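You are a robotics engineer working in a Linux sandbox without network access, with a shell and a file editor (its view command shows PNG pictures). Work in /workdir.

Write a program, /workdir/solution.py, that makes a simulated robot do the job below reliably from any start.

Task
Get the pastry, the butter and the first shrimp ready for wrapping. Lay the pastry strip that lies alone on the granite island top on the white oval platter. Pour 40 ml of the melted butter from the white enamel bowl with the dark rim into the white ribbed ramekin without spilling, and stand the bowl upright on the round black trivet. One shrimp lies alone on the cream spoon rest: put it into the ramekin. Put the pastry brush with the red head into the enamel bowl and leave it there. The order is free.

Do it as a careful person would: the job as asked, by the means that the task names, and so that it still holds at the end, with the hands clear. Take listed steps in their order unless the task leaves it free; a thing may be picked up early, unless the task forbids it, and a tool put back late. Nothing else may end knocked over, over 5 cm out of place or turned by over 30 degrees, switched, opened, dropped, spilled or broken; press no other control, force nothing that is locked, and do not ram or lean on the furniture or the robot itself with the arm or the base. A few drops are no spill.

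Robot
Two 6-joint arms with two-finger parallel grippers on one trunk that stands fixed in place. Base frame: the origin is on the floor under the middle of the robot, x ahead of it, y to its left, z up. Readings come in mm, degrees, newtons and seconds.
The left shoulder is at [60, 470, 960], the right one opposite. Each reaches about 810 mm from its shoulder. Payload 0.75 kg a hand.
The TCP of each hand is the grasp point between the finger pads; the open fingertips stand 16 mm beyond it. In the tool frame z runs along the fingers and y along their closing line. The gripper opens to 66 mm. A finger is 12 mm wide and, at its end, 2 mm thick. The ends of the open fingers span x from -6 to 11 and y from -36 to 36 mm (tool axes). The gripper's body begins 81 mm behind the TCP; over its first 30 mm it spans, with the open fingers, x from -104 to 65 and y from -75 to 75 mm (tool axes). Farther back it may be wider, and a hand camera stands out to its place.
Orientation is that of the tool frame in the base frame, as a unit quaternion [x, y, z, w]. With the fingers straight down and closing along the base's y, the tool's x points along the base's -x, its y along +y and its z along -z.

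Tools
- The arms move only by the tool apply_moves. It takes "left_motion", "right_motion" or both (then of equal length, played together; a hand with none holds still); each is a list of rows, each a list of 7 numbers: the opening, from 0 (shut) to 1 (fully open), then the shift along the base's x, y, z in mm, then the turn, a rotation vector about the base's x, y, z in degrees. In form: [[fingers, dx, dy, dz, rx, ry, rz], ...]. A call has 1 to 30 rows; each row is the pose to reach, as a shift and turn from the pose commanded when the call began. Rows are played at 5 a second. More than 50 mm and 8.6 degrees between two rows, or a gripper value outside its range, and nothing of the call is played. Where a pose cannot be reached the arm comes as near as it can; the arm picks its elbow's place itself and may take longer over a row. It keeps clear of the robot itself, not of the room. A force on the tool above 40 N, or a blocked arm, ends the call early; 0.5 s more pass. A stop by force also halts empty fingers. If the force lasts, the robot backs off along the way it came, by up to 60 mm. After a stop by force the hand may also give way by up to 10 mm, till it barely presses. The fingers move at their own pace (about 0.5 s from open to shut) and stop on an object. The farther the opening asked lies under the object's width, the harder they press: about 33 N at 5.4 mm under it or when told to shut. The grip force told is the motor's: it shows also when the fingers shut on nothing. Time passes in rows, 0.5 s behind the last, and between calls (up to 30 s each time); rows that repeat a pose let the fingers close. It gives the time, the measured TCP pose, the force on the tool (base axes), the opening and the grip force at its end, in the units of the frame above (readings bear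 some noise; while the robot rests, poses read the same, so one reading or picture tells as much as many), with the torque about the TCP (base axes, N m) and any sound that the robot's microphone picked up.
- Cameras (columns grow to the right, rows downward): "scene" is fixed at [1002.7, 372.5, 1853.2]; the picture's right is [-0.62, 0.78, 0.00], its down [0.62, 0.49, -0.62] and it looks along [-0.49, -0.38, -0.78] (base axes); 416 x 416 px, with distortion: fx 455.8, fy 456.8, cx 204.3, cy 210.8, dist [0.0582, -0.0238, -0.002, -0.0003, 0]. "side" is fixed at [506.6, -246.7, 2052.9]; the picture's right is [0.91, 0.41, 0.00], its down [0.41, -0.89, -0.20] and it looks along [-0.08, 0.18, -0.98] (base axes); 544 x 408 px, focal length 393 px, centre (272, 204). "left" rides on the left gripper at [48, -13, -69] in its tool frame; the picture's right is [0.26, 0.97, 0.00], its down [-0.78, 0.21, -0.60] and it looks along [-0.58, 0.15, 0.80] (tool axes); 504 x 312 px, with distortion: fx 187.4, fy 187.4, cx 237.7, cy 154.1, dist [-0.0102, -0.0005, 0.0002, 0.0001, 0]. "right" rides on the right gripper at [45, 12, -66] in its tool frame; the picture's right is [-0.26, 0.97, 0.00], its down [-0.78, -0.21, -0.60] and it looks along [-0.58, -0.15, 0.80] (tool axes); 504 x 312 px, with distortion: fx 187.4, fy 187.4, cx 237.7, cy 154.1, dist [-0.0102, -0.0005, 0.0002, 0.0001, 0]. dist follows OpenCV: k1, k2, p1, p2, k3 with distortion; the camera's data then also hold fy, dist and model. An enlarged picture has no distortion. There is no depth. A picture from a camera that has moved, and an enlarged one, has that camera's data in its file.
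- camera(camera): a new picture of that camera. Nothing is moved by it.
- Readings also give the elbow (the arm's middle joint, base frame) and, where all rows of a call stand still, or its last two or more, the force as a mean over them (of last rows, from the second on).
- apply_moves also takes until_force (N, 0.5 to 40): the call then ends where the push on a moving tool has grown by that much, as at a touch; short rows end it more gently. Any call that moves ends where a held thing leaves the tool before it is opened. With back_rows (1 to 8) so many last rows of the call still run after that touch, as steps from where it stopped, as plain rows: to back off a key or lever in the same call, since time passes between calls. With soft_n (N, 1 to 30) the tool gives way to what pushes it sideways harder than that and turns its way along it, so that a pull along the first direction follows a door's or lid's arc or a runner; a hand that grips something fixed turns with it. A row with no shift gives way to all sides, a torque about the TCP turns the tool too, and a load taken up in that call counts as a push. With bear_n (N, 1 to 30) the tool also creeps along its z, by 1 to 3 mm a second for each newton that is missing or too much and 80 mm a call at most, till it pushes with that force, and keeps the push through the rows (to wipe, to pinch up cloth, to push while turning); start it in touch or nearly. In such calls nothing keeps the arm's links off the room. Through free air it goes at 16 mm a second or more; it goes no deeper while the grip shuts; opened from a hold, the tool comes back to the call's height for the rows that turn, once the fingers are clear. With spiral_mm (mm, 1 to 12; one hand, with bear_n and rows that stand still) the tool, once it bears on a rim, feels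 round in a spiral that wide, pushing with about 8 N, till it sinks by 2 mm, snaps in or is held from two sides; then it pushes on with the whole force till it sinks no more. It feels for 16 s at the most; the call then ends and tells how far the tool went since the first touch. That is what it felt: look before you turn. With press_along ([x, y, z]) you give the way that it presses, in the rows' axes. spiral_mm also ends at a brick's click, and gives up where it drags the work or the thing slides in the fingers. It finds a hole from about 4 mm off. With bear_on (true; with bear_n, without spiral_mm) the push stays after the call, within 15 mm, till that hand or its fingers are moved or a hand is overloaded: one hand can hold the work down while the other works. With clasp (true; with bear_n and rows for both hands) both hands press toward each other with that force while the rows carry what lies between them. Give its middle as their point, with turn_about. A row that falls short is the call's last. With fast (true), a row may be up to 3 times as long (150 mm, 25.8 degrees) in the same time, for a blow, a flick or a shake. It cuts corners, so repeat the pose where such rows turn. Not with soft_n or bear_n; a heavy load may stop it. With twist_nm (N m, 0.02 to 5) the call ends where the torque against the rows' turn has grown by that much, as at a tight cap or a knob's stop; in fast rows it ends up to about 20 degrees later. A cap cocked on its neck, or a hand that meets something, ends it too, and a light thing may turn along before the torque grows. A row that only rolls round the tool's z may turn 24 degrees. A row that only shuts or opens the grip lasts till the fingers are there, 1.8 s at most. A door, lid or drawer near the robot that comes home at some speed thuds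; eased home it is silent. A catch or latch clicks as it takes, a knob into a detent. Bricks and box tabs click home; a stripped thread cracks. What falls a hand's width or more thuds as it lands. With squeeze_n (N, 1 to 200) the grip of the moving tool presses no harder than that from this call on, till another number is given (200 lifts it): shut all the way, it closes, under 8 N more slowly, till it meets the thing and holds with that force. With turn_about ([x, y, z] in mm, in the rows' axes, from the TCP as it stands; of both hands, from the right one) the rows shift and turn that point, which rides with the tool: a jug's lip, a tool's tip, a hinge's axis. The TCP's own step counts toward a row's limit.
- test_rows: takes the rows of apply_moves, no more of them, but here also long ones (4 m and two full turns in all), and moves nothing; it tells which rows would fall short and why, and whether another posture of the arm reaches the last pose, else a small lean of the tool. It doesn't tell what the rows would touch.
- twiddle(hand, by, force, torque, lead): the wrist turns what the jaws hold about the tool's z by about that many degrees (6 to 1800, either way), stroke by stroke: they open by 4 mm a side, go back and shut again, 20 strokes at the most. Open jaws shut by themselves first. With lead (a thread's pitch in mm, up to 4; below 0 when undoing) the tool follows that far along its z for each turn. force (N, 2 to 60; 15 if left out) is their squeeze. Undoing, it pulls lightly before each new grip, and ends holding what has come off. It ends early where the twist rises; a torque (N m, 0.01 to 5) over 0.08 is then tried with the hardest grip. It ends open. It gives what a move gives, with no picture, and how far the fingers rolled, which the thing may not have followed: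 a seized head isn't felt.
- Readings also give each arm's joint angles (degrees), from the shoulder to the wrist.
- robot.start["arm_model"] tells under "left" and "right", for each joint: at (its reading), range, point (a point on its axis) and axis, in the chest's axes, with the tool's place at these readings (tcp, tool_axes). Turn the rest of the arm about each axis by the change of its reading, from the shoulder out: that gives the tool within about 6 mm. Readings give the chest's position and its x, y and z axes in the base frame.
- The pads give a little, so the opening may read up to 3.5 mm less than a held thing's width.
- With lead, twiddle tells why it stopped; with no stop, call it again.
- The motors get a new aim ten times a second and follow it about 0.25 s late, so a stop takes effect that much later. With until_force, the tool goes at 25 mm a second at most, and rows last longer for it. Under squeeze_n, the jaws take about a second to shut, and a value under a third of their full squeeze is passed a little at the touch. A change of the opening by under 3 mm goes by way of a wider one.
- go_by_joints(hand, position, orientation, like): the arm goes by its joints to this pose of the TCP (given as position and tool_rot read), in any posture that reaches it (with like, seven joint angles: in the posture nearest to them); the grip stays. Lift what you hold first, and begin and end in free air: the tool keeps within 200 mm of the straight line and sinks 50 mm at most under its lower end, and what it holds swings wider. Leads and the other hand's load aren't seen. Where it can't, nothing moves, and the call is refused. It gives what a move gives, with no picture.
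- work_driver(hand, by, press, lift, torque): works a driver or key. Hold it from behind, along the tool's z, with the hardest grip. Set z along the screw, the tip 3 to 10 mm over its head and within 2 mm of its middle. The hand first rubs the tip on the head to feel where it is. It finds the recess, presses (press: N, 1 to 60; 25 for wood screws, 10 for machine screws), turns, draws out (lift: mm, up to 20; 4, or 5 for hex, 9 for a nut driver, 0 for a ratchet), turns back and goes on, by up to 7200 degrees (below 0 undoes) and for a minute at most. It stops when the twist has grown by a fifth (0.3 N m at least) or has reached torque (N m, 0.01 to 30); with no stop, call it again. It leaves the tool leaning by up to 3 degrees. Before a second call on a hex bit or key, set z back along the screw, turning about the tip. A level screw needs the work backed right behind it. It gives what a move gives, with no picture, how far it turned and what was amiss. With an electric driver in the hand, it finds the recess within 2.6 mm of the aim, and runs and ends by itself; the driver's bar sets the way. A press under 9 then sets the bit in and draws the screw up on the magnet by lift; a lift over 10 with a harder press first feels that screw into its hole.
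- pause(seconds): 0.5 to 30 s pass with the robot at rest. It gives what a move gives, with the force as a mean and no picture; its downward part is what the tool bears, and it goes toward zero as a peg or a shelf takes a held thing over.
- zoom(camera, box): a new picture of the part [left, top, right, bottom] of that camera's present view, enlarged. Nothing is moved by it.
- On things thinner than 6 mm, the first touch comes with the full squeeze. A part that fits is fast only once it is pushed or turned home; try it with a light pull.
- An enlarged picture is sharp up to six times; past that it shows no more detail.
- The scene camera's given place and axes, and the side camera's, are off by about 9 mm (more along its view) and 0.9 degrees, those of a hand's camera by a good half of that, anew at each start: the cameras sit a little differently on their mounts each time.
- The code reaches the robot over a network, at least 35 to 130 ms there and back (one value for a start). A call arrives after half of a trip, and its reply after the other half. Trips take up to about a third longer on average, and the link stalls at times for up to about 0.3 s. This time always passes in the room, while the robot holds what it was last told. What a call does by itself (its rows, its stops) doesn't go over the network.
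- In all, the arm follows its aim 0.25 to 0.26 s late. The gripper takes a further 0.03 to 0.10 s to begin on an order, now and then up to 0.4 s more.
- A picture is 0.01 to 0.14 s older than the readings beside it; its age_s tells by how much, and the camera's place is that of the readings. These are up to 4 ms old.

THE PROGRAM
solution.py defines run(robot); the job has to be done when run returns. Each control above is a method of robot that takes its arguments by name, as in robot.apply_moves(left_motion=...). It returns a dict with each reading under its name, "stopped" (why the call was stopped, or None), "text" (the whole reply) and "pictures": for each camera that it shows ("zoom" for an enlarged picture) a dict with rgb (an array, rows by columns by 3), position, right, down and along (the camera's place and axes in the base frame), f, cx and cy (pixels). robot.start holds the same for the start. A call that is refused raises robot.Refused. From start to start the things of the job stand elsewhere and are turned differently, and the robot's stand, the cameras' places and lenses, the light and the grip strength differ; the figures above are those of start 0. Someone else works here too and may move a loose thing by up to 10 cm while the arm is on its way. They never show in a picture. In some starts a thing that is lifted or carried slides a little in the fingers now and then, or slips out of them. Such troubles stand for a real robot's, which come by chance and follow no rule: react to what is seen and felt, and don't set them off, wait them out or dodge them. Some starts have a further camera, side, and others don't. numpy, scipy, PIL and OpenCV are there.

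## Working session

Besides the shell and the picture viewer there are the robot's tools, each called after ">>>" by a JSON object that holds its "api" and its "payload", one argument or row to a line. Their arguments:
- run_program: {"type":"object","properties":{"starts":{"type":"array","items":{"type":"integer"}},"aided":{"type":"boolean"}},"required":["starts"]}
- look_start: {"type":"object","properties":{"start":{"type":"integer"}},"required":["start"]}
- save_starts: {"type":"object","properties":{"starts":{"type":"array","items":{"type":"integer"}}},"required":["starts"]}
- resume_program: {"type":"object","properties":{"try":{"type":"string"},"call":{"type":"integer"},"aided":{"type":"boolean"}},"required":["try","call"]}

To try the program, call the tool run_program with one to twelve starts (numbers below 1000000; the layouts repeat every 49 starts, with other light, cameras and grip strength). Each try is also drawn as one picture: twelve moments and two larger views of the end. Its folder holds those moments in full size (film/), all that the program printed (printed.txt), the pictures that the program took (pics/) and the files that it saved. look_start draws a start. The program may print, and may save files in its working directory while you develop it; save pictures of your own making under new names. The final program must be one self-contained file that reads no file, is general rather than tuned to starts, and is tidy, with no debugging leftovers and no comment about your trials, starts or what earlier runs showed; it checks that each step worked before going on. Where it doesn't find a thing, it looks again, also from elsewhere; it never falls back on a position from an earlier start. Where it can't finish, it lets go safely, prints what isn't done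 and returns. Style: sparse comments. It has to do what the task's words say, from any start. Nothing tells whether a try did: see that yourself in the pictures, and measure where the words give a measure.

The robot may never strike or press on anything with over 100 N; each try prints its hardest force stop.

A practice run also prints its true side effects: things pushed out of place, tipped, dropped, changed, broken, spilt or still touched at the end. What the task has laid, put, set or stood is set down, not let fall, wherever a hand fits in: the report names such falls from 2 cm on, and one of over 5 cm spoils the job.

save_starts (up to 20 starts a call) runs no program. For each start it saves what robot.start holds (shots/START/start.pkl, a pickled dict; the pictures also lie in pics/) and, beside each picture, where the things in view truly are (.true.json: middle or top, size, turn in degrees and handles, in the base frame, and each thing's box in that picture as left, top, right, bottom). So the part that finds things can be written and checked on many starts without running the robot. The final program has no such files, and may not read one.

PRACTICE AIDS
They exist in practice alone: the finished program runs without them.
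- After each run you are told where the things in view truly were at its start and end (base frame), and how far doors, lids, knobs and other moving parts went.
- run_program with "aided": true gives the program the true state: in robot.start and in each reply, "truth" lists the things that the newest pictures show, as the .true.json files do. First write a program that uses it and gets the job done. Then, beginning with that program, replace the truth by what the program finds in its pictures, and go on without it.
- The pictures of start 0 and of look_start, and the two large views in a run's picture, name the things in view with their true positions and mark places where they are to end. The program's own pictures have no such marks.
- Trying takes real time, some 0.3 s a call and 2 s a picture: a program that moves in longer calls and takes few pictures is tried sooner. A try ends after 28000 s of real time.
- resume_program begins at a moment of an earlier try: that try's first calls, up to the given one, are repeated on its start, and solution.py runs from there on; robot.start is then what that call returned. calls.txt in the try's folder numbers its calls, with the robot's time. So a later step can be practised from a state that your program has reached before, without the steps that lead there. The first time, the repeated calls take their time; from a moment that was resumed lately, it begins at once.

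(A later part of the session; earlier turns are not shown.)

```bash
cd /workdir && ls && wc -l src/*.py && cat src/a_head.py src/b_kin.py src/c_room.py src/d_view.py
```

```text
__pycache__
dev
mk.sh
mont.py
old
pics
runs
shots
solution.py
src
start0
tools_mont.py
tools_tab.py
   89 src/a_head.py
   52 src/b_kin.py
  132 src/c_room.py
  235 src/d_view.py
  227 src/e_sight.py
  277 src/f_rig.py
  289 src/g_plan.py
  165 src/h_scene.py
  279 src/i_job.py
 1745 total
"""Lays the pastry on the platter, pours the butter, puts shrimp and brush in their places.

Units are mm and degrees, in the base frame. Poses are 4 x 4 matrices.
"""
import collections
import contextlib
import copy
import itertools

import cv2
import numpy as np
from scipy.optimize import least_squares
from scipy.spatial import cKDTree
from scipy.spatial.transform import Rotation

HANDS = ("left", "right")
TOP = 914.0  # height of the island top
MIDDLE = np.array([500.0, -70.0, TOP])  # of the part of it that the arms reach
UP = np.array([0.0, 0.0, 1.0])


class Failed(Exception):
    """A step that cannot be completed."""


def unit(v):
    return v / np.linalg.norm(v, axis=-1, keepdims=True)


def heading(angle):
    a = np.radians(angle)
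    return np.stack([np.cos(a), np.sin(a), 0 * a], -1)


def bearing(v):
    return np.degrees(np.arctan2(v[..., 1], v[..., 0]))


def wrap(angle):
    return (angle + 180) % 360 - 180


def spin(axis, angle):
    """Rotation matrices about a base axis, for any array of angles."""
    a = np.radians(np.asarray(angle, float))
    i, j = (axis + 1) % 3, (axis + 2) % 3
    R = np.zeros(a.shape + (3, 3))
    R[..., axis, axis] = 1
    R[..., i, i] = R[..., j, j] = np.cos(a)
    R[..., j, i], R[..., i, j] = np.sin(a), -np.sin(a)
    return R


def turn(vector):
    return Rotation.from_rotvec(vector, degrees=True).as_matrix()


def turn_between(R0, R1):
    return Rotation.from_matrix(R1 @ np.swapaxes(R0, -1, -2)).as_rotvec(degrees=True)


def pose(p, R=np.eye(3)):
    p = np.asarray(p, float)
    T = np.zeros(np.broadcast_shapes(p.shape[:-1], R.shape[:-2]) + (4, 4))
    T[..., :3, :3], T[..., :3, 3], T[..., 3, 3] = R, p, 1
    return T


def nudge(x):
    return pose(x[:3], turn(x[3:]))


def shifted(T, v):
    return pose(v) @ T


def carry(T, points):
    return points @ np.swapaxes(T[..., :3, :3], -1, -2) + T[..., None, :3, 3]


def blend(T0, T1, steps):
    s = np.asarray(steps, float)[:, None]
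    return pose(T0[:3, 3] + s * (T1[:3, 3] - T0[:3, 3]),
                turn(s * turn_between(T0[:3, :3], T1[:3, :3])) @ T0[:3, :3])


def attitude(azimuth, lean, roll=0.0):
    """Fingers leaning from straight down toward the azimuth, then rolled about themselves."""
    return spin(2, azimuth) @ spin(1, 180 - np.asarray(lean, float)) @ spin(2, roll)


# ---------------------------------------------------------------- kinematics

SHOULDER = {"left": np.array([60.0, 470, 960]), "right": np.array([60.0, -470, 960])}
MIRROR = {"left": np.array([-1, 1, 1, -1, 1, -1]), "right": np.ones(6)}
UPPER, FORE, WRIST, CRANK = 305.85, 300.0, 200.0, 11.23
JOINT_LOW = np.array([-170, -100, 19, -165, 12, -168])
JOINT_HIGH = np.array([170, 68.5, 170, 165, 123, 168])


def skeleton(hand, q):
    """Elbow, wrist and tool pose at the joint angles q."""
    q = np.asarray(q, float)
    base = spin(2, q[..., 0])
    fore = base @ spin(1, q[..., 1] + q[..., 2])
    R = fore @ spin(2, q[..., 3]) @ spin(1, q[..., 4]) @ spin(2, q[..., 5])
    elbow = SHOULDER[hand] + UPPER * (base @ spin(1, q[..., 1] + CRANK))[..., 2]
    wrist = elbow + FORE * fore[..., 2]
    return elbow, wrist, pose(wrist + WRIST * R[..., 2], R)


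def forward(hand, q):
    return skeleton(hand, q)[2]


def inverse(hand, T):
    """Elbow-up joint angles; a pose out of reach gives a straight elbow."""
    w = T[..., :3, 3] - WRIST * T[..., :3, 2] - SHOULDER[hand]
    span = np.linalg.norm(w, axis=-1)
    bend = np.arccos(np.clip((span ** 2 - UPPER ** 2 - FORE ** 2) / (2 * UPPER * FORE), -1, 1))
    tilt = np.arccos(w[..., 2] / span) - np.arctan2(FORE * np.sin(bend), UPPER + FORE * np.cos(bend))
    q = [bearing(w), np.degrees(tilt) - CRANK, np.degrees(bend) + CRANK]
    M = np.swapaxes(spin(2, q[0]) @ spin(1, q[1] + q[2]), -1, -2) @ T[..., :3, :3]
    q += [np.degrees(np.arctan2(M[..., 1, 2], M[..., 0, 2])),
          np.degrees(np.arccos(np.clip(M[..., 2, 2], -1, 1))),
          np.degrees(np.arctan2(M[..., 2, 1], -M[..., 2, 0]))]
    return np.stack(q, -1)


def joint_room(q):
    return np.minimum(q - JOINT_LOW, JOINT_HIGH - q).min(-1)


def raised(hand, q, height):
    """The joint angles after the shoulder alone has lifted the hand by about that much."""
    reach = np.linalg.norm((forward(hand, q)[..., :3, 3] - SHOULDER[hand])[..., :2], axis=-1)
    return q - np.degrees(height / reach)[..., None] * [0, 1, 0, 0, 0, 0]


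def above(hand, T, height):
    return forward(hand, raised(hand, inverse(hand, T), height))


# ---------------------------------------------------------------- shapes and clearances

class Turned:
    """A solid of revolution, given by its (radius, height) outline; squash narrows it along y."""

    def __init__(self, outline, squash=1.0):
        self.outline, self.squash = np.array(outline, float), squash
        image = np.ones((720, 560), np.uint8)
        cv2.fillPoly(image, [np.round(2 * self.outline + [0, 200]).astype(np.int32)], 0)
        outside, inside = (cv2.distanceTransform(i, cv2.DIST_L2, 5) for i in (image, 1 - image))
        self.table = (outside - inside) / 2

    def distance(self, p):
        r = np.hypot(p[..., 0], p[..., 1] / self.squash)
        rows, columns = np.clip(2 * p[..., 2] + 200.5, 0, 719), np.minimum(2 * r + 0.5, 559)
        return self.table[rows.astype(int), columns.astype(int)] * self.squash ** 0.3

    def skin(self):
        return np.concatenate([ring(r, z, 24) for r, z in self.outline if r]) * [1, self.squash, 1]


class Block:
    def __init__(self, low, high):
        self.low, self.high = np.array(low, np.float32), np.array(high, np.float32)

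    def distance(self, p):
        out = np.maximum(self.low - p, p - self.high)
        return np.linalg.norm(np.maximum(out, 0), axis=-1) + np.minimum(out.max(-1), 0)

    def skin(self):
        return np.array(list(itertools.product(*zip(self.low, self.high))), float)


class Solid:
    """A thing's parts; seat is their frame within the thing's frame."""

    def __init__(self, *parts, seat=np.eye(4)):
        self.parts, self.seat = parts, seat
        self.skins = [carry(seat, part.skin()) for part in parts]
        self.skin = np.concatenate(self.skins)

    def distance(self, points, T):
        T = (T @ self.seat).astype(np.float32)
        local = (points.astype(np.float32) - T[:3, 3]) @ T[:3, :3]
        return np.min([part.distance(local) for part in self.parts], 0)


def ring(radius, z, count=72):
    return radius * heading(np.arange(count) * 360 / count) + [0, 0, z]


BOWL_RIM, BOWL_HEIGHT, BOWL_FLARE = 79.0, 76.0, 13.0
RAMEKIN_RADIUS, RAMEKIN_HEIGHT, RAMEKIN_BORE, RAMEKIN_FLOOR = 45.0, 46.5, 39.0, 8.5
PLATTER_LENGTH, PLATTER_OVAL, PLATTER_HEIGHT, PLATTER_FLOOR = 150.0, 0.69, 28.0, 6.0
TRIVET_RADIUS, TRIVET_HEIGHT = 90.0, 18.0
DISH_RADIUS, DISH_DEPTH, DISH_SEAT = 47.0, 12.5, pose([0, 0, 24], spin(1, -16.6))
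BRUSH_LENGTH, BRUSH_HEIGHT = 103.0, 11.0
BOARD_HEIGHT = 38.0

SHAPES = {
    "bowl": Solid(Turned([(0, 0), (40, 0), (51, 11), (60, 24), (68.5, 41), (73, 61), (81, 73), (81, 78), (76, 78),
                          (70, 61), (65, 41), (57, 25), (48, 13), (38, 4), (0, 4)])),
    "ramekin": Solid(Turned([(0, 0), (45, 0), (45, 46.5), (40, 46.5), (39, 8.5), (0, 8.5)])),
    "platter": Solid(Turned([(0, 0), (105, 0), (150, 24), (150, 28), (146, 28), (103, 6), (0, 6)], PLATTER_OVAL)),
    "trivet": Solid(Turned([(0, 0), (90, 0), (90, 18), (0, 18)])),
    "rest": Solid(Turned([(0, -16), (29, -16), (47.5, -2), (47.5, 0.5), (44.5, 0.5), (28, -12.5), (0, -12.5)]),
                  Block((45, -14, -6), (115, 14, 2)), seat=DISH_SEAT),
    "shrimp": Solid(Block((-29, -22, -7), (8, -3, 7)), Block((2, -8, -7), (21, 33, 7))),
    "brush": Solid(Block((-103, -10, 0), (45, 10, 11)), Block((45, -18, 0), (103, 18, 11))),
    "board": Solid(Block((0, 0, 0), (400, 620, BOARD_HEIGHT))),
}


def finger_points(width):
    """Points along the edges of each of the two fingers, in the tool frame."""
    z = np.r_[16:-44:-3.5, -48:-72:-6]
    low, high, thick = (np.interp(-z, [-16, 20, 55], v) for v in ([-4, -14, -27], [9, 18, 29], [2, 16, 31]))
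    middle = (low + high) / 2
    edges = [(low, 0), (middle, 0), (high, 0), (low, thick), (middle, thick), (high, thick)]
    return [np.concatenate([np.c_[x, side * (width / 2 + t + 0 * z), z] for x, t in edges]) for side in (-1, 1)]


def body_balls(hand):
    """Balls (x, y, z, radius) that fill the gripper's body and its two camera mounts."""
    y = np.linspace(-69, 69, 13)
    rail = [np.c_[np.interp(abs(y), [15, 69], x), y, 0 * y + z, 0 * y + 8]
            for z, ends in ((-77, ([-16, -14], [0, 0], [15, 12])), (-89, ([-31, -16], [28, 14])),
                            (-98, ([-32, -14], [20, 12]))) for x in ends]
    side = 12.5 if hand == "right" else -12.5
    others = [(52, side, -81, 15), (38, side, -87, 8), (-97, -9, -114, 22), (-97, 9, -114, 22), (-76, -9, -122, 20),
              (-76, 9, -122, 20), (-50, 0, -124, 18)] + [(-3, 0, z, 34) for z in range(-120, -201, -20)]
    return np.concatenate(rail + [others])


BODY = {hand: body_balls(hand) for hand in HANDS}


def link_points(start, end, count):
    return start[..., None, :] + np.linspace(0, 1, count)[:, None] * (end - start)[..., None, :]


def arm_balls(hand, T):
    """Centres and radii of balls that fill the forearm and the gripper's body."""
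    elbow, wrist, _ = skeleton(hand, inverse(hand, T))
    return (np.concatenate([carry(T, BODY[hand][:, :3]), link_points(wrist, elbow, 12)], -2),
            np.r_[BODY[hand][:, 3], [32] * 12])


def clearance(points, places, radii=0.0):
    """The least distance of each set of points or balls from the placed things."""
    least = np.full(points.shape[:-2], 60.0)
    for name, T in places.items():
        least = np.minimum(least, (SHAPES[name].distance(points, T) - radii).min(-1))
    return least


def without(places, *names):
    return {name: place for name, place in places.items() if name not in names}


def only(places, *names):
    return {name: place for name, place in places.items() if name in names}


def ground(points, places):
    """The height of the surface on which a thing would lie at each of the points."""
    height, flat = np.full(points.shape[:-1], TOP), points[..., None, :] * [1, 1, 0]
    for z in TOP + np.arange(0.5, BOARD_HEIGHT):
        height[clearance(flat + z * UP, only(places, "platter", "trivet", "board")) < 0] = z + 0.5
    return height


# ---------------------------------------------------------------- pictures

class View:
    """A picture with its camera; T is the camera's pose (right, down, along)."""

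    def __init__(self, picture, name):
        self.name, self.rgb = name, np.ascontiguousarray(picture["rgb"])
        u, _, vt = np.linalg.svd(np.array([picture[k] for k in ("right", "down", "along")], float).T)
        self.told = pose(picture["position"], u @ vt)
        self.T = self.told
        self.f = np.array([picture["f"], picture.get("fy", picture["f"])], float)
        self.centre = np.array([picture["cx"], picture["cy"]], float) - 0.5
        self.dist = np.array(picture.get("dist", np.zeros(5)), float)
        self.size = np.array(self.rgb.shape[1::-1])
        self.q, self.hidden, self.colours = None, np.zeros(self.rgb.shape[:2], np.uint8), None

    @property
    def eye(self):
        return self.T[:3, 3]

    def rays(self, points):
        d = (points - self.eye) @ self.T[:3, :3]
        return d[..., :2] / np.maximum(d[..., 2:], 1e-3)

    def project(self, points):
        n = np.clip(self.rays(points), -3, 3)
        x, y = n[..., 0], n[..., 1]
        k1, k2, p1, p2, k3 = self.dist
        r = np.minimum(x * x + y * y, 3)
        return self.centre + self.f * np.stack([x * k + 2 * p1 * x * y + p2 * (r + 2 * x * x),
                                                y * k + 2 * p2 * x * y + p1 * (r + 2 * y * y)], -1)

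    def sample(self, points, image=None):
        """The picture's values at a grid of points, and which of them it shows."""
        u = self.project(points).astype(np.float32)
        inside = ((u > 1) & (u < self.size - 2)).all(-1)
        inside &= cv2.remap(self.hidden, u[..., 0], u[..., 1], cv2.INTER_NEAREST) == 0
        return cv2.remap(self.rgb if image is None else image, u[..., 0], u[..., 1], cv2.INTER_LINEAR), inside

    def pixel_size(self, points):
        return ((points - self.eye) @ self.T[:3, 2]) / self.f[0]

    def coarseness(self, points):
        """The length on a level surface that one pixel covers."""
        d = self.eye - points
        return self.pixel_size(points) * np.linalg.norm(d, axis=-1) / np.maximum(d[..., 2], 1)

    def mask_hull(self, points):
        points = points[self.pixel_size(points) * self.f[0] > 6]
        if len(points):
            hull = cv2.convexHull(self.project(points).astype(np.int32))
            cv2.fillConvexPoly(self.hidden, hull, 1)
            cv2.polylines(self.hidden, [hull], True, 1, int(np.clip(3 / self.pixel_size(points).mean(), 1, 40)))

    def cover(self, name, T):
        """Marks the pixels that a thing covers."""
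        for skin in SHAPES[name].skins:
            self.mask_hull(carry(T, skin))

    def apart_from(self, places):
        view = copy.copy(self)
        view.hidden = self.hidden.copy()
        for name, T in places.items():
            view.cover(name, T)
        return view

    def hide(self, hand, T, width):
        """Marks the pixels that an arm covers."""
        for finger in finger_points(width):
            self.mask_hull(carry(T, finger))
        if hand != self.name:
            centres, radii = arm_balls(hand, T)
            centres, radii = np.r_[centres, link_points(centres[-1], SHOULDER[hand], 8)], np.r_[radii, [55] * 8]
            for u, size, radius in zip(self.project(centres), self.pixel_size(centres), radii):
                if size * self.f[0] > 2 * radius:
                    cv2.circle(self.hidden, (int(u[0]), int(u[1])), int((radius + 5) / size), 1, -1)

    def tints(self, points):
        """Lightness, red over green and green over blue, as logarithms, at a grid of points."""
        if self.colours is None:
            size = (self.eye[2] - TOP) / self.f[0]
            r, g, b = np.log(blur(self.rgb, np.clip(0.4 / size, 0.4, 3)) + 4).transpose(2, 0, 1)
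            self.colours = np.dstack([(r + g + b) / 3, r - g, g - b])
        return self.sample(points, self.colours)


def on_plane(T, rays, z=TOP):
    d = np.c_[rays, np.ones(len(rays))] @ T[:3, :3].T
    return T[:3, 3] + d * ((z - T[2, 3]) / d[:, 2])[:, None]


class Grid:
    """A level raster: rows run along x, columns along y."""

    def __init__(self, low, high, step):
        self.low, self.step = np.array(low[:2], float), step
        self.xy = np.stack(np.meshgrid(np.arange(low[0], high[0], step), np.arange(low[1], high[1], step),
                                       indexing="ij"), -1)
        self.shape = self.xy.shape[:2]

    def at(self, z):
        return np.dstack([self.xy, np.full(self.shape, z)])

    def place(self, cells, z=TOP):
        xy = self.low + self.step * np.asarray(cells, float)
        return np.concatenate([xy, np.full(xy.shape[:-1] + (1,), z)], -1)

    def mosaic(self, views, z=TOP):
        image, shown = np.zeros(self.shape + (3,), np.uint8), np.zeros(self.shape, bool)
        points = self.at(z)
        for view in views:
            part, inside = view.sample(points)
            image[inside] = part[inside]
            shown |= inside
        return image, shown


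def blur(image, sigma):
    return cv2.GaussianBlur(np.asarray(image, np.float32), (0, 0), sigma)


def disc(radius):
    return cv2.getStructuringElement(cv2.MORPH_ELLIPSE, (2 * int(radius) + 1,) * 2)


# ---------------------------------------------------------------- calibration on the granite's pattern

ISLAND = Grid((200, -750), (860, 620), 1.5)


def speckle(image, shown):
    grey, weight = np.log(image.mean(2) + 12) * shown, shown.astype(np.float32)
    fine, coarse = (blur(grey, s) / np.maximum(blur(weight, s), 1e-3) for s in (1, 5))
    return (fine - coarse) * weight


def peak_offset(a, b, c):
    return (a - c) / (2 * (a - 2 * b + c) - 1e-9)


def match_patches(a, shown_a, b, shown_b, reach, spacing, tolerance, half=11):
    """Pairs of places on the top that show the same patch of stone in two rasters."""
    whole = cv2.erode(shown_a.astype(np.uint8), np.ones((2 * half + 1,) * 2, np.uint8), borderValue=0)
    pairs = []
    for i, j in np.argwhere((whole & shown_b)[::spacing, ::spacing]) * spacing:
        patch = a[i - half:i + half + 1, j - half:j + half + 1]
        weak, strong = np.linalg.eigvalsh(np.cov(np.reshape(np.gradient(patch), (2, -1))))
        if patch.std() < 0.03 or weak < 0.15 * strong:
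            continue
        i0, j0 = max(0, i - half - reach), max(0, j - half - reach)
        fit = cv2.matchTemplate(b[i0:i + half + reach + 1, j0:j + half + reach + 1], patch, cv2.TM_CCOEFF_NORMED)
        y, x = np.unravel_index(fit.argmax(), fit.shape)
        if fit[y, x] > 0.6 and 0 < y < fit.shape[0] - 1 and 0 < x < fit.shape[1] - 1:
            pairs.append([[i, j], [i0 + half + y + peak_offset(*fit[y - 1:y + 2, x]),
                                   j0 + half + x + peak_offset(*fit[y, x - 1:x + 2])]])
    if len(pairs) < 15:
        return None
    here, there = ISLAND.place(pairs).transpose(1, 0, 2)
    mask = cv2.findHomography(here[:, :2], there[:, :2], cv2.RANSAC, tolerance, maxIters=4000)[1]
    if mask is None or mask.sum() < 15:
        return None
    return here[mask.ravel() > 0], there[mask.ravel() > 0]


def tie(views, chart, reference, rough):
    """Rays of one camera and of the reference camera that meet on the top."""
    view = views[0]
    for reach, spacing, tolerance in [(50, 14, 4.0), (5, 12, 1.5)] if rough else [(5, 12, 1.0)]:
        image, shown = ISLAND.mosaic(views)
        points = ISLAND.at(TOP)
        slant = np.linalg.norm(points - view.eye, axis=-1) / (view.eye[2] - TOP)
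        shown &= view.pixel_size(points) * slant < 4.5
        pairs = match_patches(speckle(image, shown), shown, *chart, reach, spacing, tolerance)
        if pairs is None:
            return None
        rays, start = view.rays(pairs[0]), view.T

        def misfit(x):
            return np.r_[(on_plane(start @ nudge(x), rays) - pairs[1])[:, :2].ravel(), x / 20]

        moved = start @ nudge(least_squares(misfit, np.zeros(6), loss="soft_l1").x)
        for each in views:
            each.T = moved
    keep = np.linspace(0, len(rays) - 1, min(len(rays), 50 if view.q is not None else 200)).astype(int)
    return view, rays[keep], reference.rays(pairs[1])[keep]


class Calibration:
    """The joints' zero errors and the errors of every camera's mount."""

    def __init__(self, fixed):
        self.mount = {name: np.zeros(6) for name in (*fixed, *HANDS)}
        self.zero = {hand: np.zeros(6) for hand in HANDS}

    def correction(self, hand, q):
        """Turns a pose as read at the joint angles q into the true one."""
        return forward(hand, q + self.zero[hand]) @ np.linalg.inv(forward(hand, q))

    def camera_pose(self, view):
        T = view.told @ nudge(self.mount[view.name])
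        return T if view.q is None else self.correction(view.name, view.q) @ T

    def fit(self, fixed, shots):
        """fixed: the tiles of each fixed camera; shots: pictures of the hands' cameras."""
        names = sorted(fixed, key=lambda name: -unit(fixed[name][0].eye - MIDDLE)[2])
        tiles = fixed[names[0]]
        others = [fixed[name] for name in names[1:]] + [[shot] for shot in shots]
        arrays = list(self.mount.values()) + list(self.zero.values())
        spread = np.concatenate([[7, 7, 7, .6, .6, .6]] * len(fixed) + [[4, 4, 4, .35, .35, .35]] * 2
                                + [[.7, .4, .5, 2.5, 2, 2.5]] * 2)

        def assign(x):
            for array, values in zip(arrays, x.reshape(-1, 6)):
                array[:] = values

        def misfit(x):
            assign(x)
            reference, parts = self.camera_pose(tiles[0]), [x / spread]
            for view, rays, known in ties:
                T, spots = self.camera_pose(view), on_plane(reference, known)
                d = (spots - T[:3, 3]) @ T[:3, :3]
                parts.append(((d[:, :2] / d[:, 2:] - rays) / (0.0005 if view.q is None else 0.004)).ravel())
            return np.concatenate(parts)

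        for rough in (True, False):
            image, shown = ISLAND.mosaic(tiles)
            chart = speckle(image, shown), shown
            ties = [t for t in (tie(views, chart, tiles[0], rough) for views in others) if t]
            assign(least_squares(misfit, np.concatenate(arrays), loss="soft_l1", f_scale=2, x_scale=spread).x)
            for view in itertools.chain(tiles, *others):
                view.T = self.camera_pose(view)
        return {hand: sum(t[0].name == hand for t in ties) for hand in HANDS}
```

```bash
cd /workdir && cat src/e_sight.py
```

```text
# ---------------------------------------------------------------- finding things by their outlines

LIGHTER, DARKER = np.array([8.0, 0, 0]), np.array([-4.0, 0, 0])
REDDER, GREYER = np.array([0, 4.0, -1.5]), np.array([0, -12.0, -16])
BLACKER, WOODIER, CREAMIER = np.array([-1.0, -4, -4]), np.array([0, 4.0, 6]), np.array([0, -26.0, 20])
SLIDES, TURNS, TILTS = [50, 50, 0, 0, 0, 0], [50, 50, 0, 0, 0, 20], [12, 12, 12, 8, 8, 0]


def edges(line, colour):
    """Rows of point, direction and colour for a line that has more of that colour on its left."""
    return np.c_[line, unit(np.gradient(np.asarray(line, float), axis=0)), np.tile(colour, (len(line), 1))]


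def band(spine, half_width, colour):
    """The two long edges of a band that has more of that colour than its surroundings."""
    side = unit(np.cross(np.gradient(spine, axis=0), UP)) * np.reshape(half_width, (-1, 1))
    return np.r_[edges(spine + side, colour), edges((spine - side)[::-1], colour)]


def patches(more, less, colour):
    """Rows of two points, the first of which has more of that colour."""
    return np.c_[more, less, np.tile(colour, (len(more), 1))]


def resampled(line, count):
    line = np.asarray(line, float)
    run = np.r_[0, np.cumsum(np.linalg.norm(np.diff(line, axis=0), axis=1))]
    return np.stack([np.interp(np.linspace(0, run[-1], count), run, c) for c in line.T], -1)


class Outline:
    """How a thing looks in its own frame, the turns to try and how freely it can shift and turn."""

    def __init__(self, lines, areas=(), turns=(0,), freedom=SLIDES):
        self.points, self.tangents, self.colours = np.split(np.concatenate(lines), 3, axis=1)
        self.normals = unit(np.cross(self.tangents, UP))
        pairs = np.concatenate([np.c_[self.points - 2.2 * self.normals, self.points + 2.2 * self.normals, self.colours],
                                *areas])
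        self.pairs, self.contrasts = pairs[:, :6].reshape(-1, 2, 3), pairs[:, 6:]
        self.turns, self.freedom = turns, freedom
        self.radius = np.linalg.norm(self.pairs[..., :2], axis=-1).max()

    def candidates(self, views, ground, reach, count=4, step=2.0):
        """The poses on the plane ground, within reach of its origin, that suit the pictures best."""
        margin = int(self.radius / step) + 2
        grid = Grid(-np.array(reach) - margin * step, np.array(reach) + margin * step, step)
        rows, columns = np.array(grid.shape) - 2 * margin
        heights = self.pairs[..., 2].mean(1)
        layers, which = np.unique(np.c_[np.round((heights - heights[0]) / 4) * 4 + heights[0], self.contrasts],
                                  axis=0, return_inverse=True)
        totals, seen = np.zeros((len(self.turns), rows, columns), np.float32), np.ones((rows, columns))
        offsets = np.round(self.pairs @ np.swapaxes(spin(2, self.turns), 1, 2)[:, None] / step).astype(int) + margin
        for group in cameras(views):
            for k, (z, *colour) in enumerate(layers):
                tints = tint_map(group, carry(ground, grid.at(z)))
                image = (tints @ colour).astype(np.float32)
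                if np.isnan(image).all():
                    break
                seen += blur(np.isfinite(image), margin / 2)[margin:-margin, margin:-margin] / len(layers)
                for total, pairs in zip(totals, offsets[:, which.ravel() == k]):
                    for (i, j, _), (m, n, _) in pairs:
                        rise = image[i:i + rows, j:j + columns] - image[m:m + rows, n:n + columns]
                        total += np.clip(cv2.patchNaNs(rise, 0), -1, 1)
        best = totals.max(0) / np.sqrt(seen)
        for _ in range(count):
            i, j = np.unravel_index(best.argmax(), best.shape)
            yield ground @ pose(grid.place([i + margin, j + margin], 0), spin(2, self.turns[totals[:, i, j].argmax()]))
            cv2.circle(best, (int(j), int(i)), 8, 0, -1)

    def nearest_edges(self, view, T, reach):
        """Which edges the picture shows near their expected place, and the planes of sight through them."""
        points, normals = carry(T, self.points), self.normals @ T[:3, :3].T
        shifts, t = np.arange(-reach - 5, reach + 5.1, 0.5), np.arange(-5, 5.1, 0.5)
        tints, shown = view.tints(points[:, None] + shifts[:, None] * normals[:, None])
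        kernel = -t * np.exp(-(t / np.clip(0.6 * view.pixel_size(points).mean(), 1, 2)) ** 2 / 2)
        rise = cv2.filter2D((tints * self.colours[:, None]).sum(-1), -1, kernel[None] / kernel[t < 0].sum())
        k = (rise * np.exp(-(shifts / reach) ** 2))[:, 10:-10].argmax(1) + 10
        a, b, c = (rise[range(len(k)), k + d] for d in (-1, 0, 1))
        found = points + normals * (shifts[k] + np.clip(peak_offset(a, b, c), -1, 1) / 2)[:, None]
        across, size = unit(np.cross(self.tangents @ T[:3, :3].T, found - view.eye)), view.pixel_size(found)
        good = shown.all(1) & (b > 0.4) & (size < 3.5 * abs((across * normals).sum(1)))
        across /= np.hypot(0.5, 0.5 * size)[:, None] * (1.5 if view.q is None else 1)
        return np.flatnonzero(good), across[good], (across * found).sum(1)[good]

    def refine(self, views, start, freedom=None, reaches=(5, 3, 2)):
        """Fits the pose to the edges that the pictures show."""
        freedom, T, x = np.array(freedom or self.freedom), start, np.zeros(6)

        def misfit(x):
            return np.r_[(planes * carry(start @ nudge(x * freedom), self.points[index])).sum(1) - offsets, x]

        for reach in reaches:
            index, planes, offsets = map(np.concatenate, zip(*(self.nearest_edges(view, T, reach) for view in views)))
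            x = least_squares(misfit, x, loss="cauchy", f_scale=1.5, max_nfev=15).x
            T = start @ nudge(x * freedom)
        return T

    def support(self, views, T):
        """The share of the outline that the pictures bear out, less what they contradict; and the share in sight."""
        points, total, count = carry(T, self.pairs), 0, 0
        for view in views:
            tints, shown = view.tints(points)
            weight = shown.all(1) * np.clip(4 - view.coarseness(points[:, 0]), 0, 2)
            total += weight * np.clip(((tints[:, 0] - tints[:, 1]) * self.contrasts).sum(1), -1, 1)
            count += weight
        return (total / np.maximum(count, 1e-3)).mean(), np.mean(count > 0)

    def find(self, views, ground, reach):
        """The likeliest poses, each with its support and the share of it that is in sight."""
        poses = [self.refine(views, T) for T in self.candidates(views, ground, reach)]
        return sorted(((T, *self.support(views, T)) for T in poses), key=lambda found: -found[1])


def tint_map(views, points):
    """The tints at a grid of points, from the pictures of one camera; NaN where they show nothing clearly."""
    image = np.full(points.shape, np.nan, np.float32)
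    for view in views:
        tints, shown = view.tints(points)
        shown &= view.coarseness(points) < 3.5
        image[shown] = tints[shown]
    return image


def brush_outline():
    def line(a, b, count):
        return np.linspace([*a, 7], [*b, 7], count)

    head = line((52, 0), (96, 0), 8)
    lines = [band(line((48, 0), (99, 0), 8), 18.5, REDDER), edges(line((103, -14), (103, 14), 6), REDDER),
             edges(line((44, 10), (44, -10), 8), REDDER), edges(line((-104, 5), (-104, -5), 3), WOODIER),
             band(line((-95, 0), (20, 0), 14), np.interp(range(14), [7, 13], [9.5, 11.5]), WOODIER)]
    return Outline(lines, [patches(head, head + [0, y, 0], REDDER / 2) for y in (-26, 26)], range(0, 360, 3), TURNS)


def rest_outline():
    rim, inner, outer = (carry(DISH_SEAT, ring(r, -0.5, 48)[3:-2]) for r in (DISH_RADIUS, 41, 56))
    handle = carry(DISH_SEAT, np.linspace([54, 0, 0], [80, 0, 0], 8))
    return Outline([edges(rim, LIGHTER), band(handle, 13, LIGHTER)], [patches(inner[::2], outer[::2], CREAMIER)],
                   range(-30, 31, 6), TURNS)


def shrimp_outline():
    side = unit(np.cross(np.gradient(SHRIMP, axis=0), UP))
    cap = SHRIMP[0] + heading(np.linspace(130, 230, 5)) * [8, 11, 0]
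    return Outline([band(SHRIMP, SHRIMP_WIDTH / 2, GREYER), edges(cap, GREYER)],
                   [patches(SHRIMP, SHRIMP + s * (SHRIMP_WIDTH[:, None] / 2 + 4) * side, GREYER) for s in (-1, 1)],
                   range(0, 360, 8), TURNS)


SHRIMP = resampled(np.c_[[-23, -14, -4, 5, 11, 13, 12, 8, 3], [-14.5, -14, -12, -8, 0, 9, 18, 27, 32], [0] * 9], 14)
SHRIMP_WIDTH = np.interp(range(14), [0, 2, 5, 11, 13], [21, 24, 22, 17, 11])
OUTLINES = {
    "bowl": Outline([edges(ring(77, 76, 48), -DARKER), edges(ring(81.5, 75, 48), DARKER)]),
    "ramekin": Outline([edges(ring(40.5, 46.5, 36), -LIGHTER), edges(ring(45, 46, 36), LIGHTER)],
                       [patches(ring(30, 46.5, 18), ring(58, 46.5, 18), GREYER / 2)]),
    "trivet": Outline([edges(ring(TRIVET_RADIUS, 14), BLACKER)], [patches(ring(86, 17, 36), ring(99, 17, 36), BLACKER)]),
    "platter": Outline([edges(ring(PLATTER_LENGTH, 27) * [1, PLATTER_OVAL, 1], LIGHTER)], (), range(0, 180, 6), TURNS),
    "rest": rest_outline(),
    "brush": brush_outline(),
    "shrimp": shrimp_outline(),
}
SHRIMP_MIDDLE = np.array([-8.0, 6, 0])  # of the smallest circle round it


# ---------------------------------------------------------------- finding things by their colour

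def cameras(views):
    """The pictures, grouped by the place that they were taken from."""
    return [list(group) for _, group in itertools.groupby(views, lambda view: tuple(view.eye))]


def largest_patch(mask, gap_cells):
    mask = cv2.morphologyEx(mask.astype(np.uint8), cv2.MORPH_OPEN, disc(2))
    count, labels, sizes, _ = cv2.connectedComponentsWithStats(cv2.dilate(mask, disc(gap_cells)))
    return (mask > 0) & (labels == 1 + sizes[1:, cv2.CC_STAT_AREA].argmax()) if count > 1 else mask > 0


def pastry_in(views, points, stone):
    """Which of a grid of points some picture shows as pastry, and which it shows at all."""
    pastry, shown = np.zeros((2, *points.shape[:2]), bool)
    for group in cameras(views):
        _, red, green = np.moveaxis(tint_map(group, points) - stone[group[0].name], -1, 0)
        yellow = blur(np.nan_to_num(green - 1.3 * red), 1)
        pastry |= (yellow > 0.055) & (green > 0) & (green < 0.25) & (red < 0.05)
        shown |= np.isfinite(red)
    return pastry, shown


def long_axis(points):
    return np.append(np.linalg.eigh(np.cov(points[:, :2].T))[1][:, 1], 0)


def strip_ends(points, inset):
    """Poses on the strip that far from each of its ends, with x running along it."""
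    run = points @ long_axis(points)
    for end in points[[run.argmin(), run.argmax()]]:
        near = part = points[np.linalg.norm(points - end, axis=1) < 100]
        for _ in range(3):
            axis = long_axis(part)
            axis *= np.sign(axis @ (part.mean(0) - end))
            depth = near @ axis - np.percentile(near @ axis, 1)
            part = near[depth < 75]
        yield pose(near[abs(depth - inset) < 10].mean(0), spin(2, bearing(axis)))


def find_board(view, stone):
    """The cutting board, by the corner at which it comes nearest to the robot's right."""
    grid = Grid((500, -700), (1000, 500), 4.0)
    tints, shown = view.tints(grid.at(TOP + BOARD_HEIGHT))
    wood = largest_patch(shown & (blur(tints[..., 2] - stone[2], 1) > 0.2), 0)
    if wood.sum() * grid.step ** 2 > 30000:
        return pose(np.percentile(grid.at(TOP)[wood], 0.5, axis=0))


def butter_volume(view, ramekin):
    """Millilitres in the ramekin, from the height at which its far wall turns yellow."""
    T = OUTLINES["ramekin"].refine([view], ramekin, [2, 2, 0.5, 0, 0, 0])
    z = np.arange(38, 5, -0.1)
    wall = (RAMEKIN_BORE - 1) * heading(bearing(T[:3, 3] - view.eye) + np.arange(-60, 61, 2.0))
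    yellow = np.median(view.tints(carry(T, wall + z[:, None, None] * UP))[0] @ [-0.2, -1.3, 1], axis=1)
    wet = yellow - np.median(yellow[:50]) > 0.16
    return max(ML_PER_MM * (z[wet.argmax()] - DRY_LEVEL), 0) if wet.any() else 0.0


ML_PER_MM, DRY_LEVEL = np.pi * RAMEKIN_BORE ** 2 / 1000, 9.0
```

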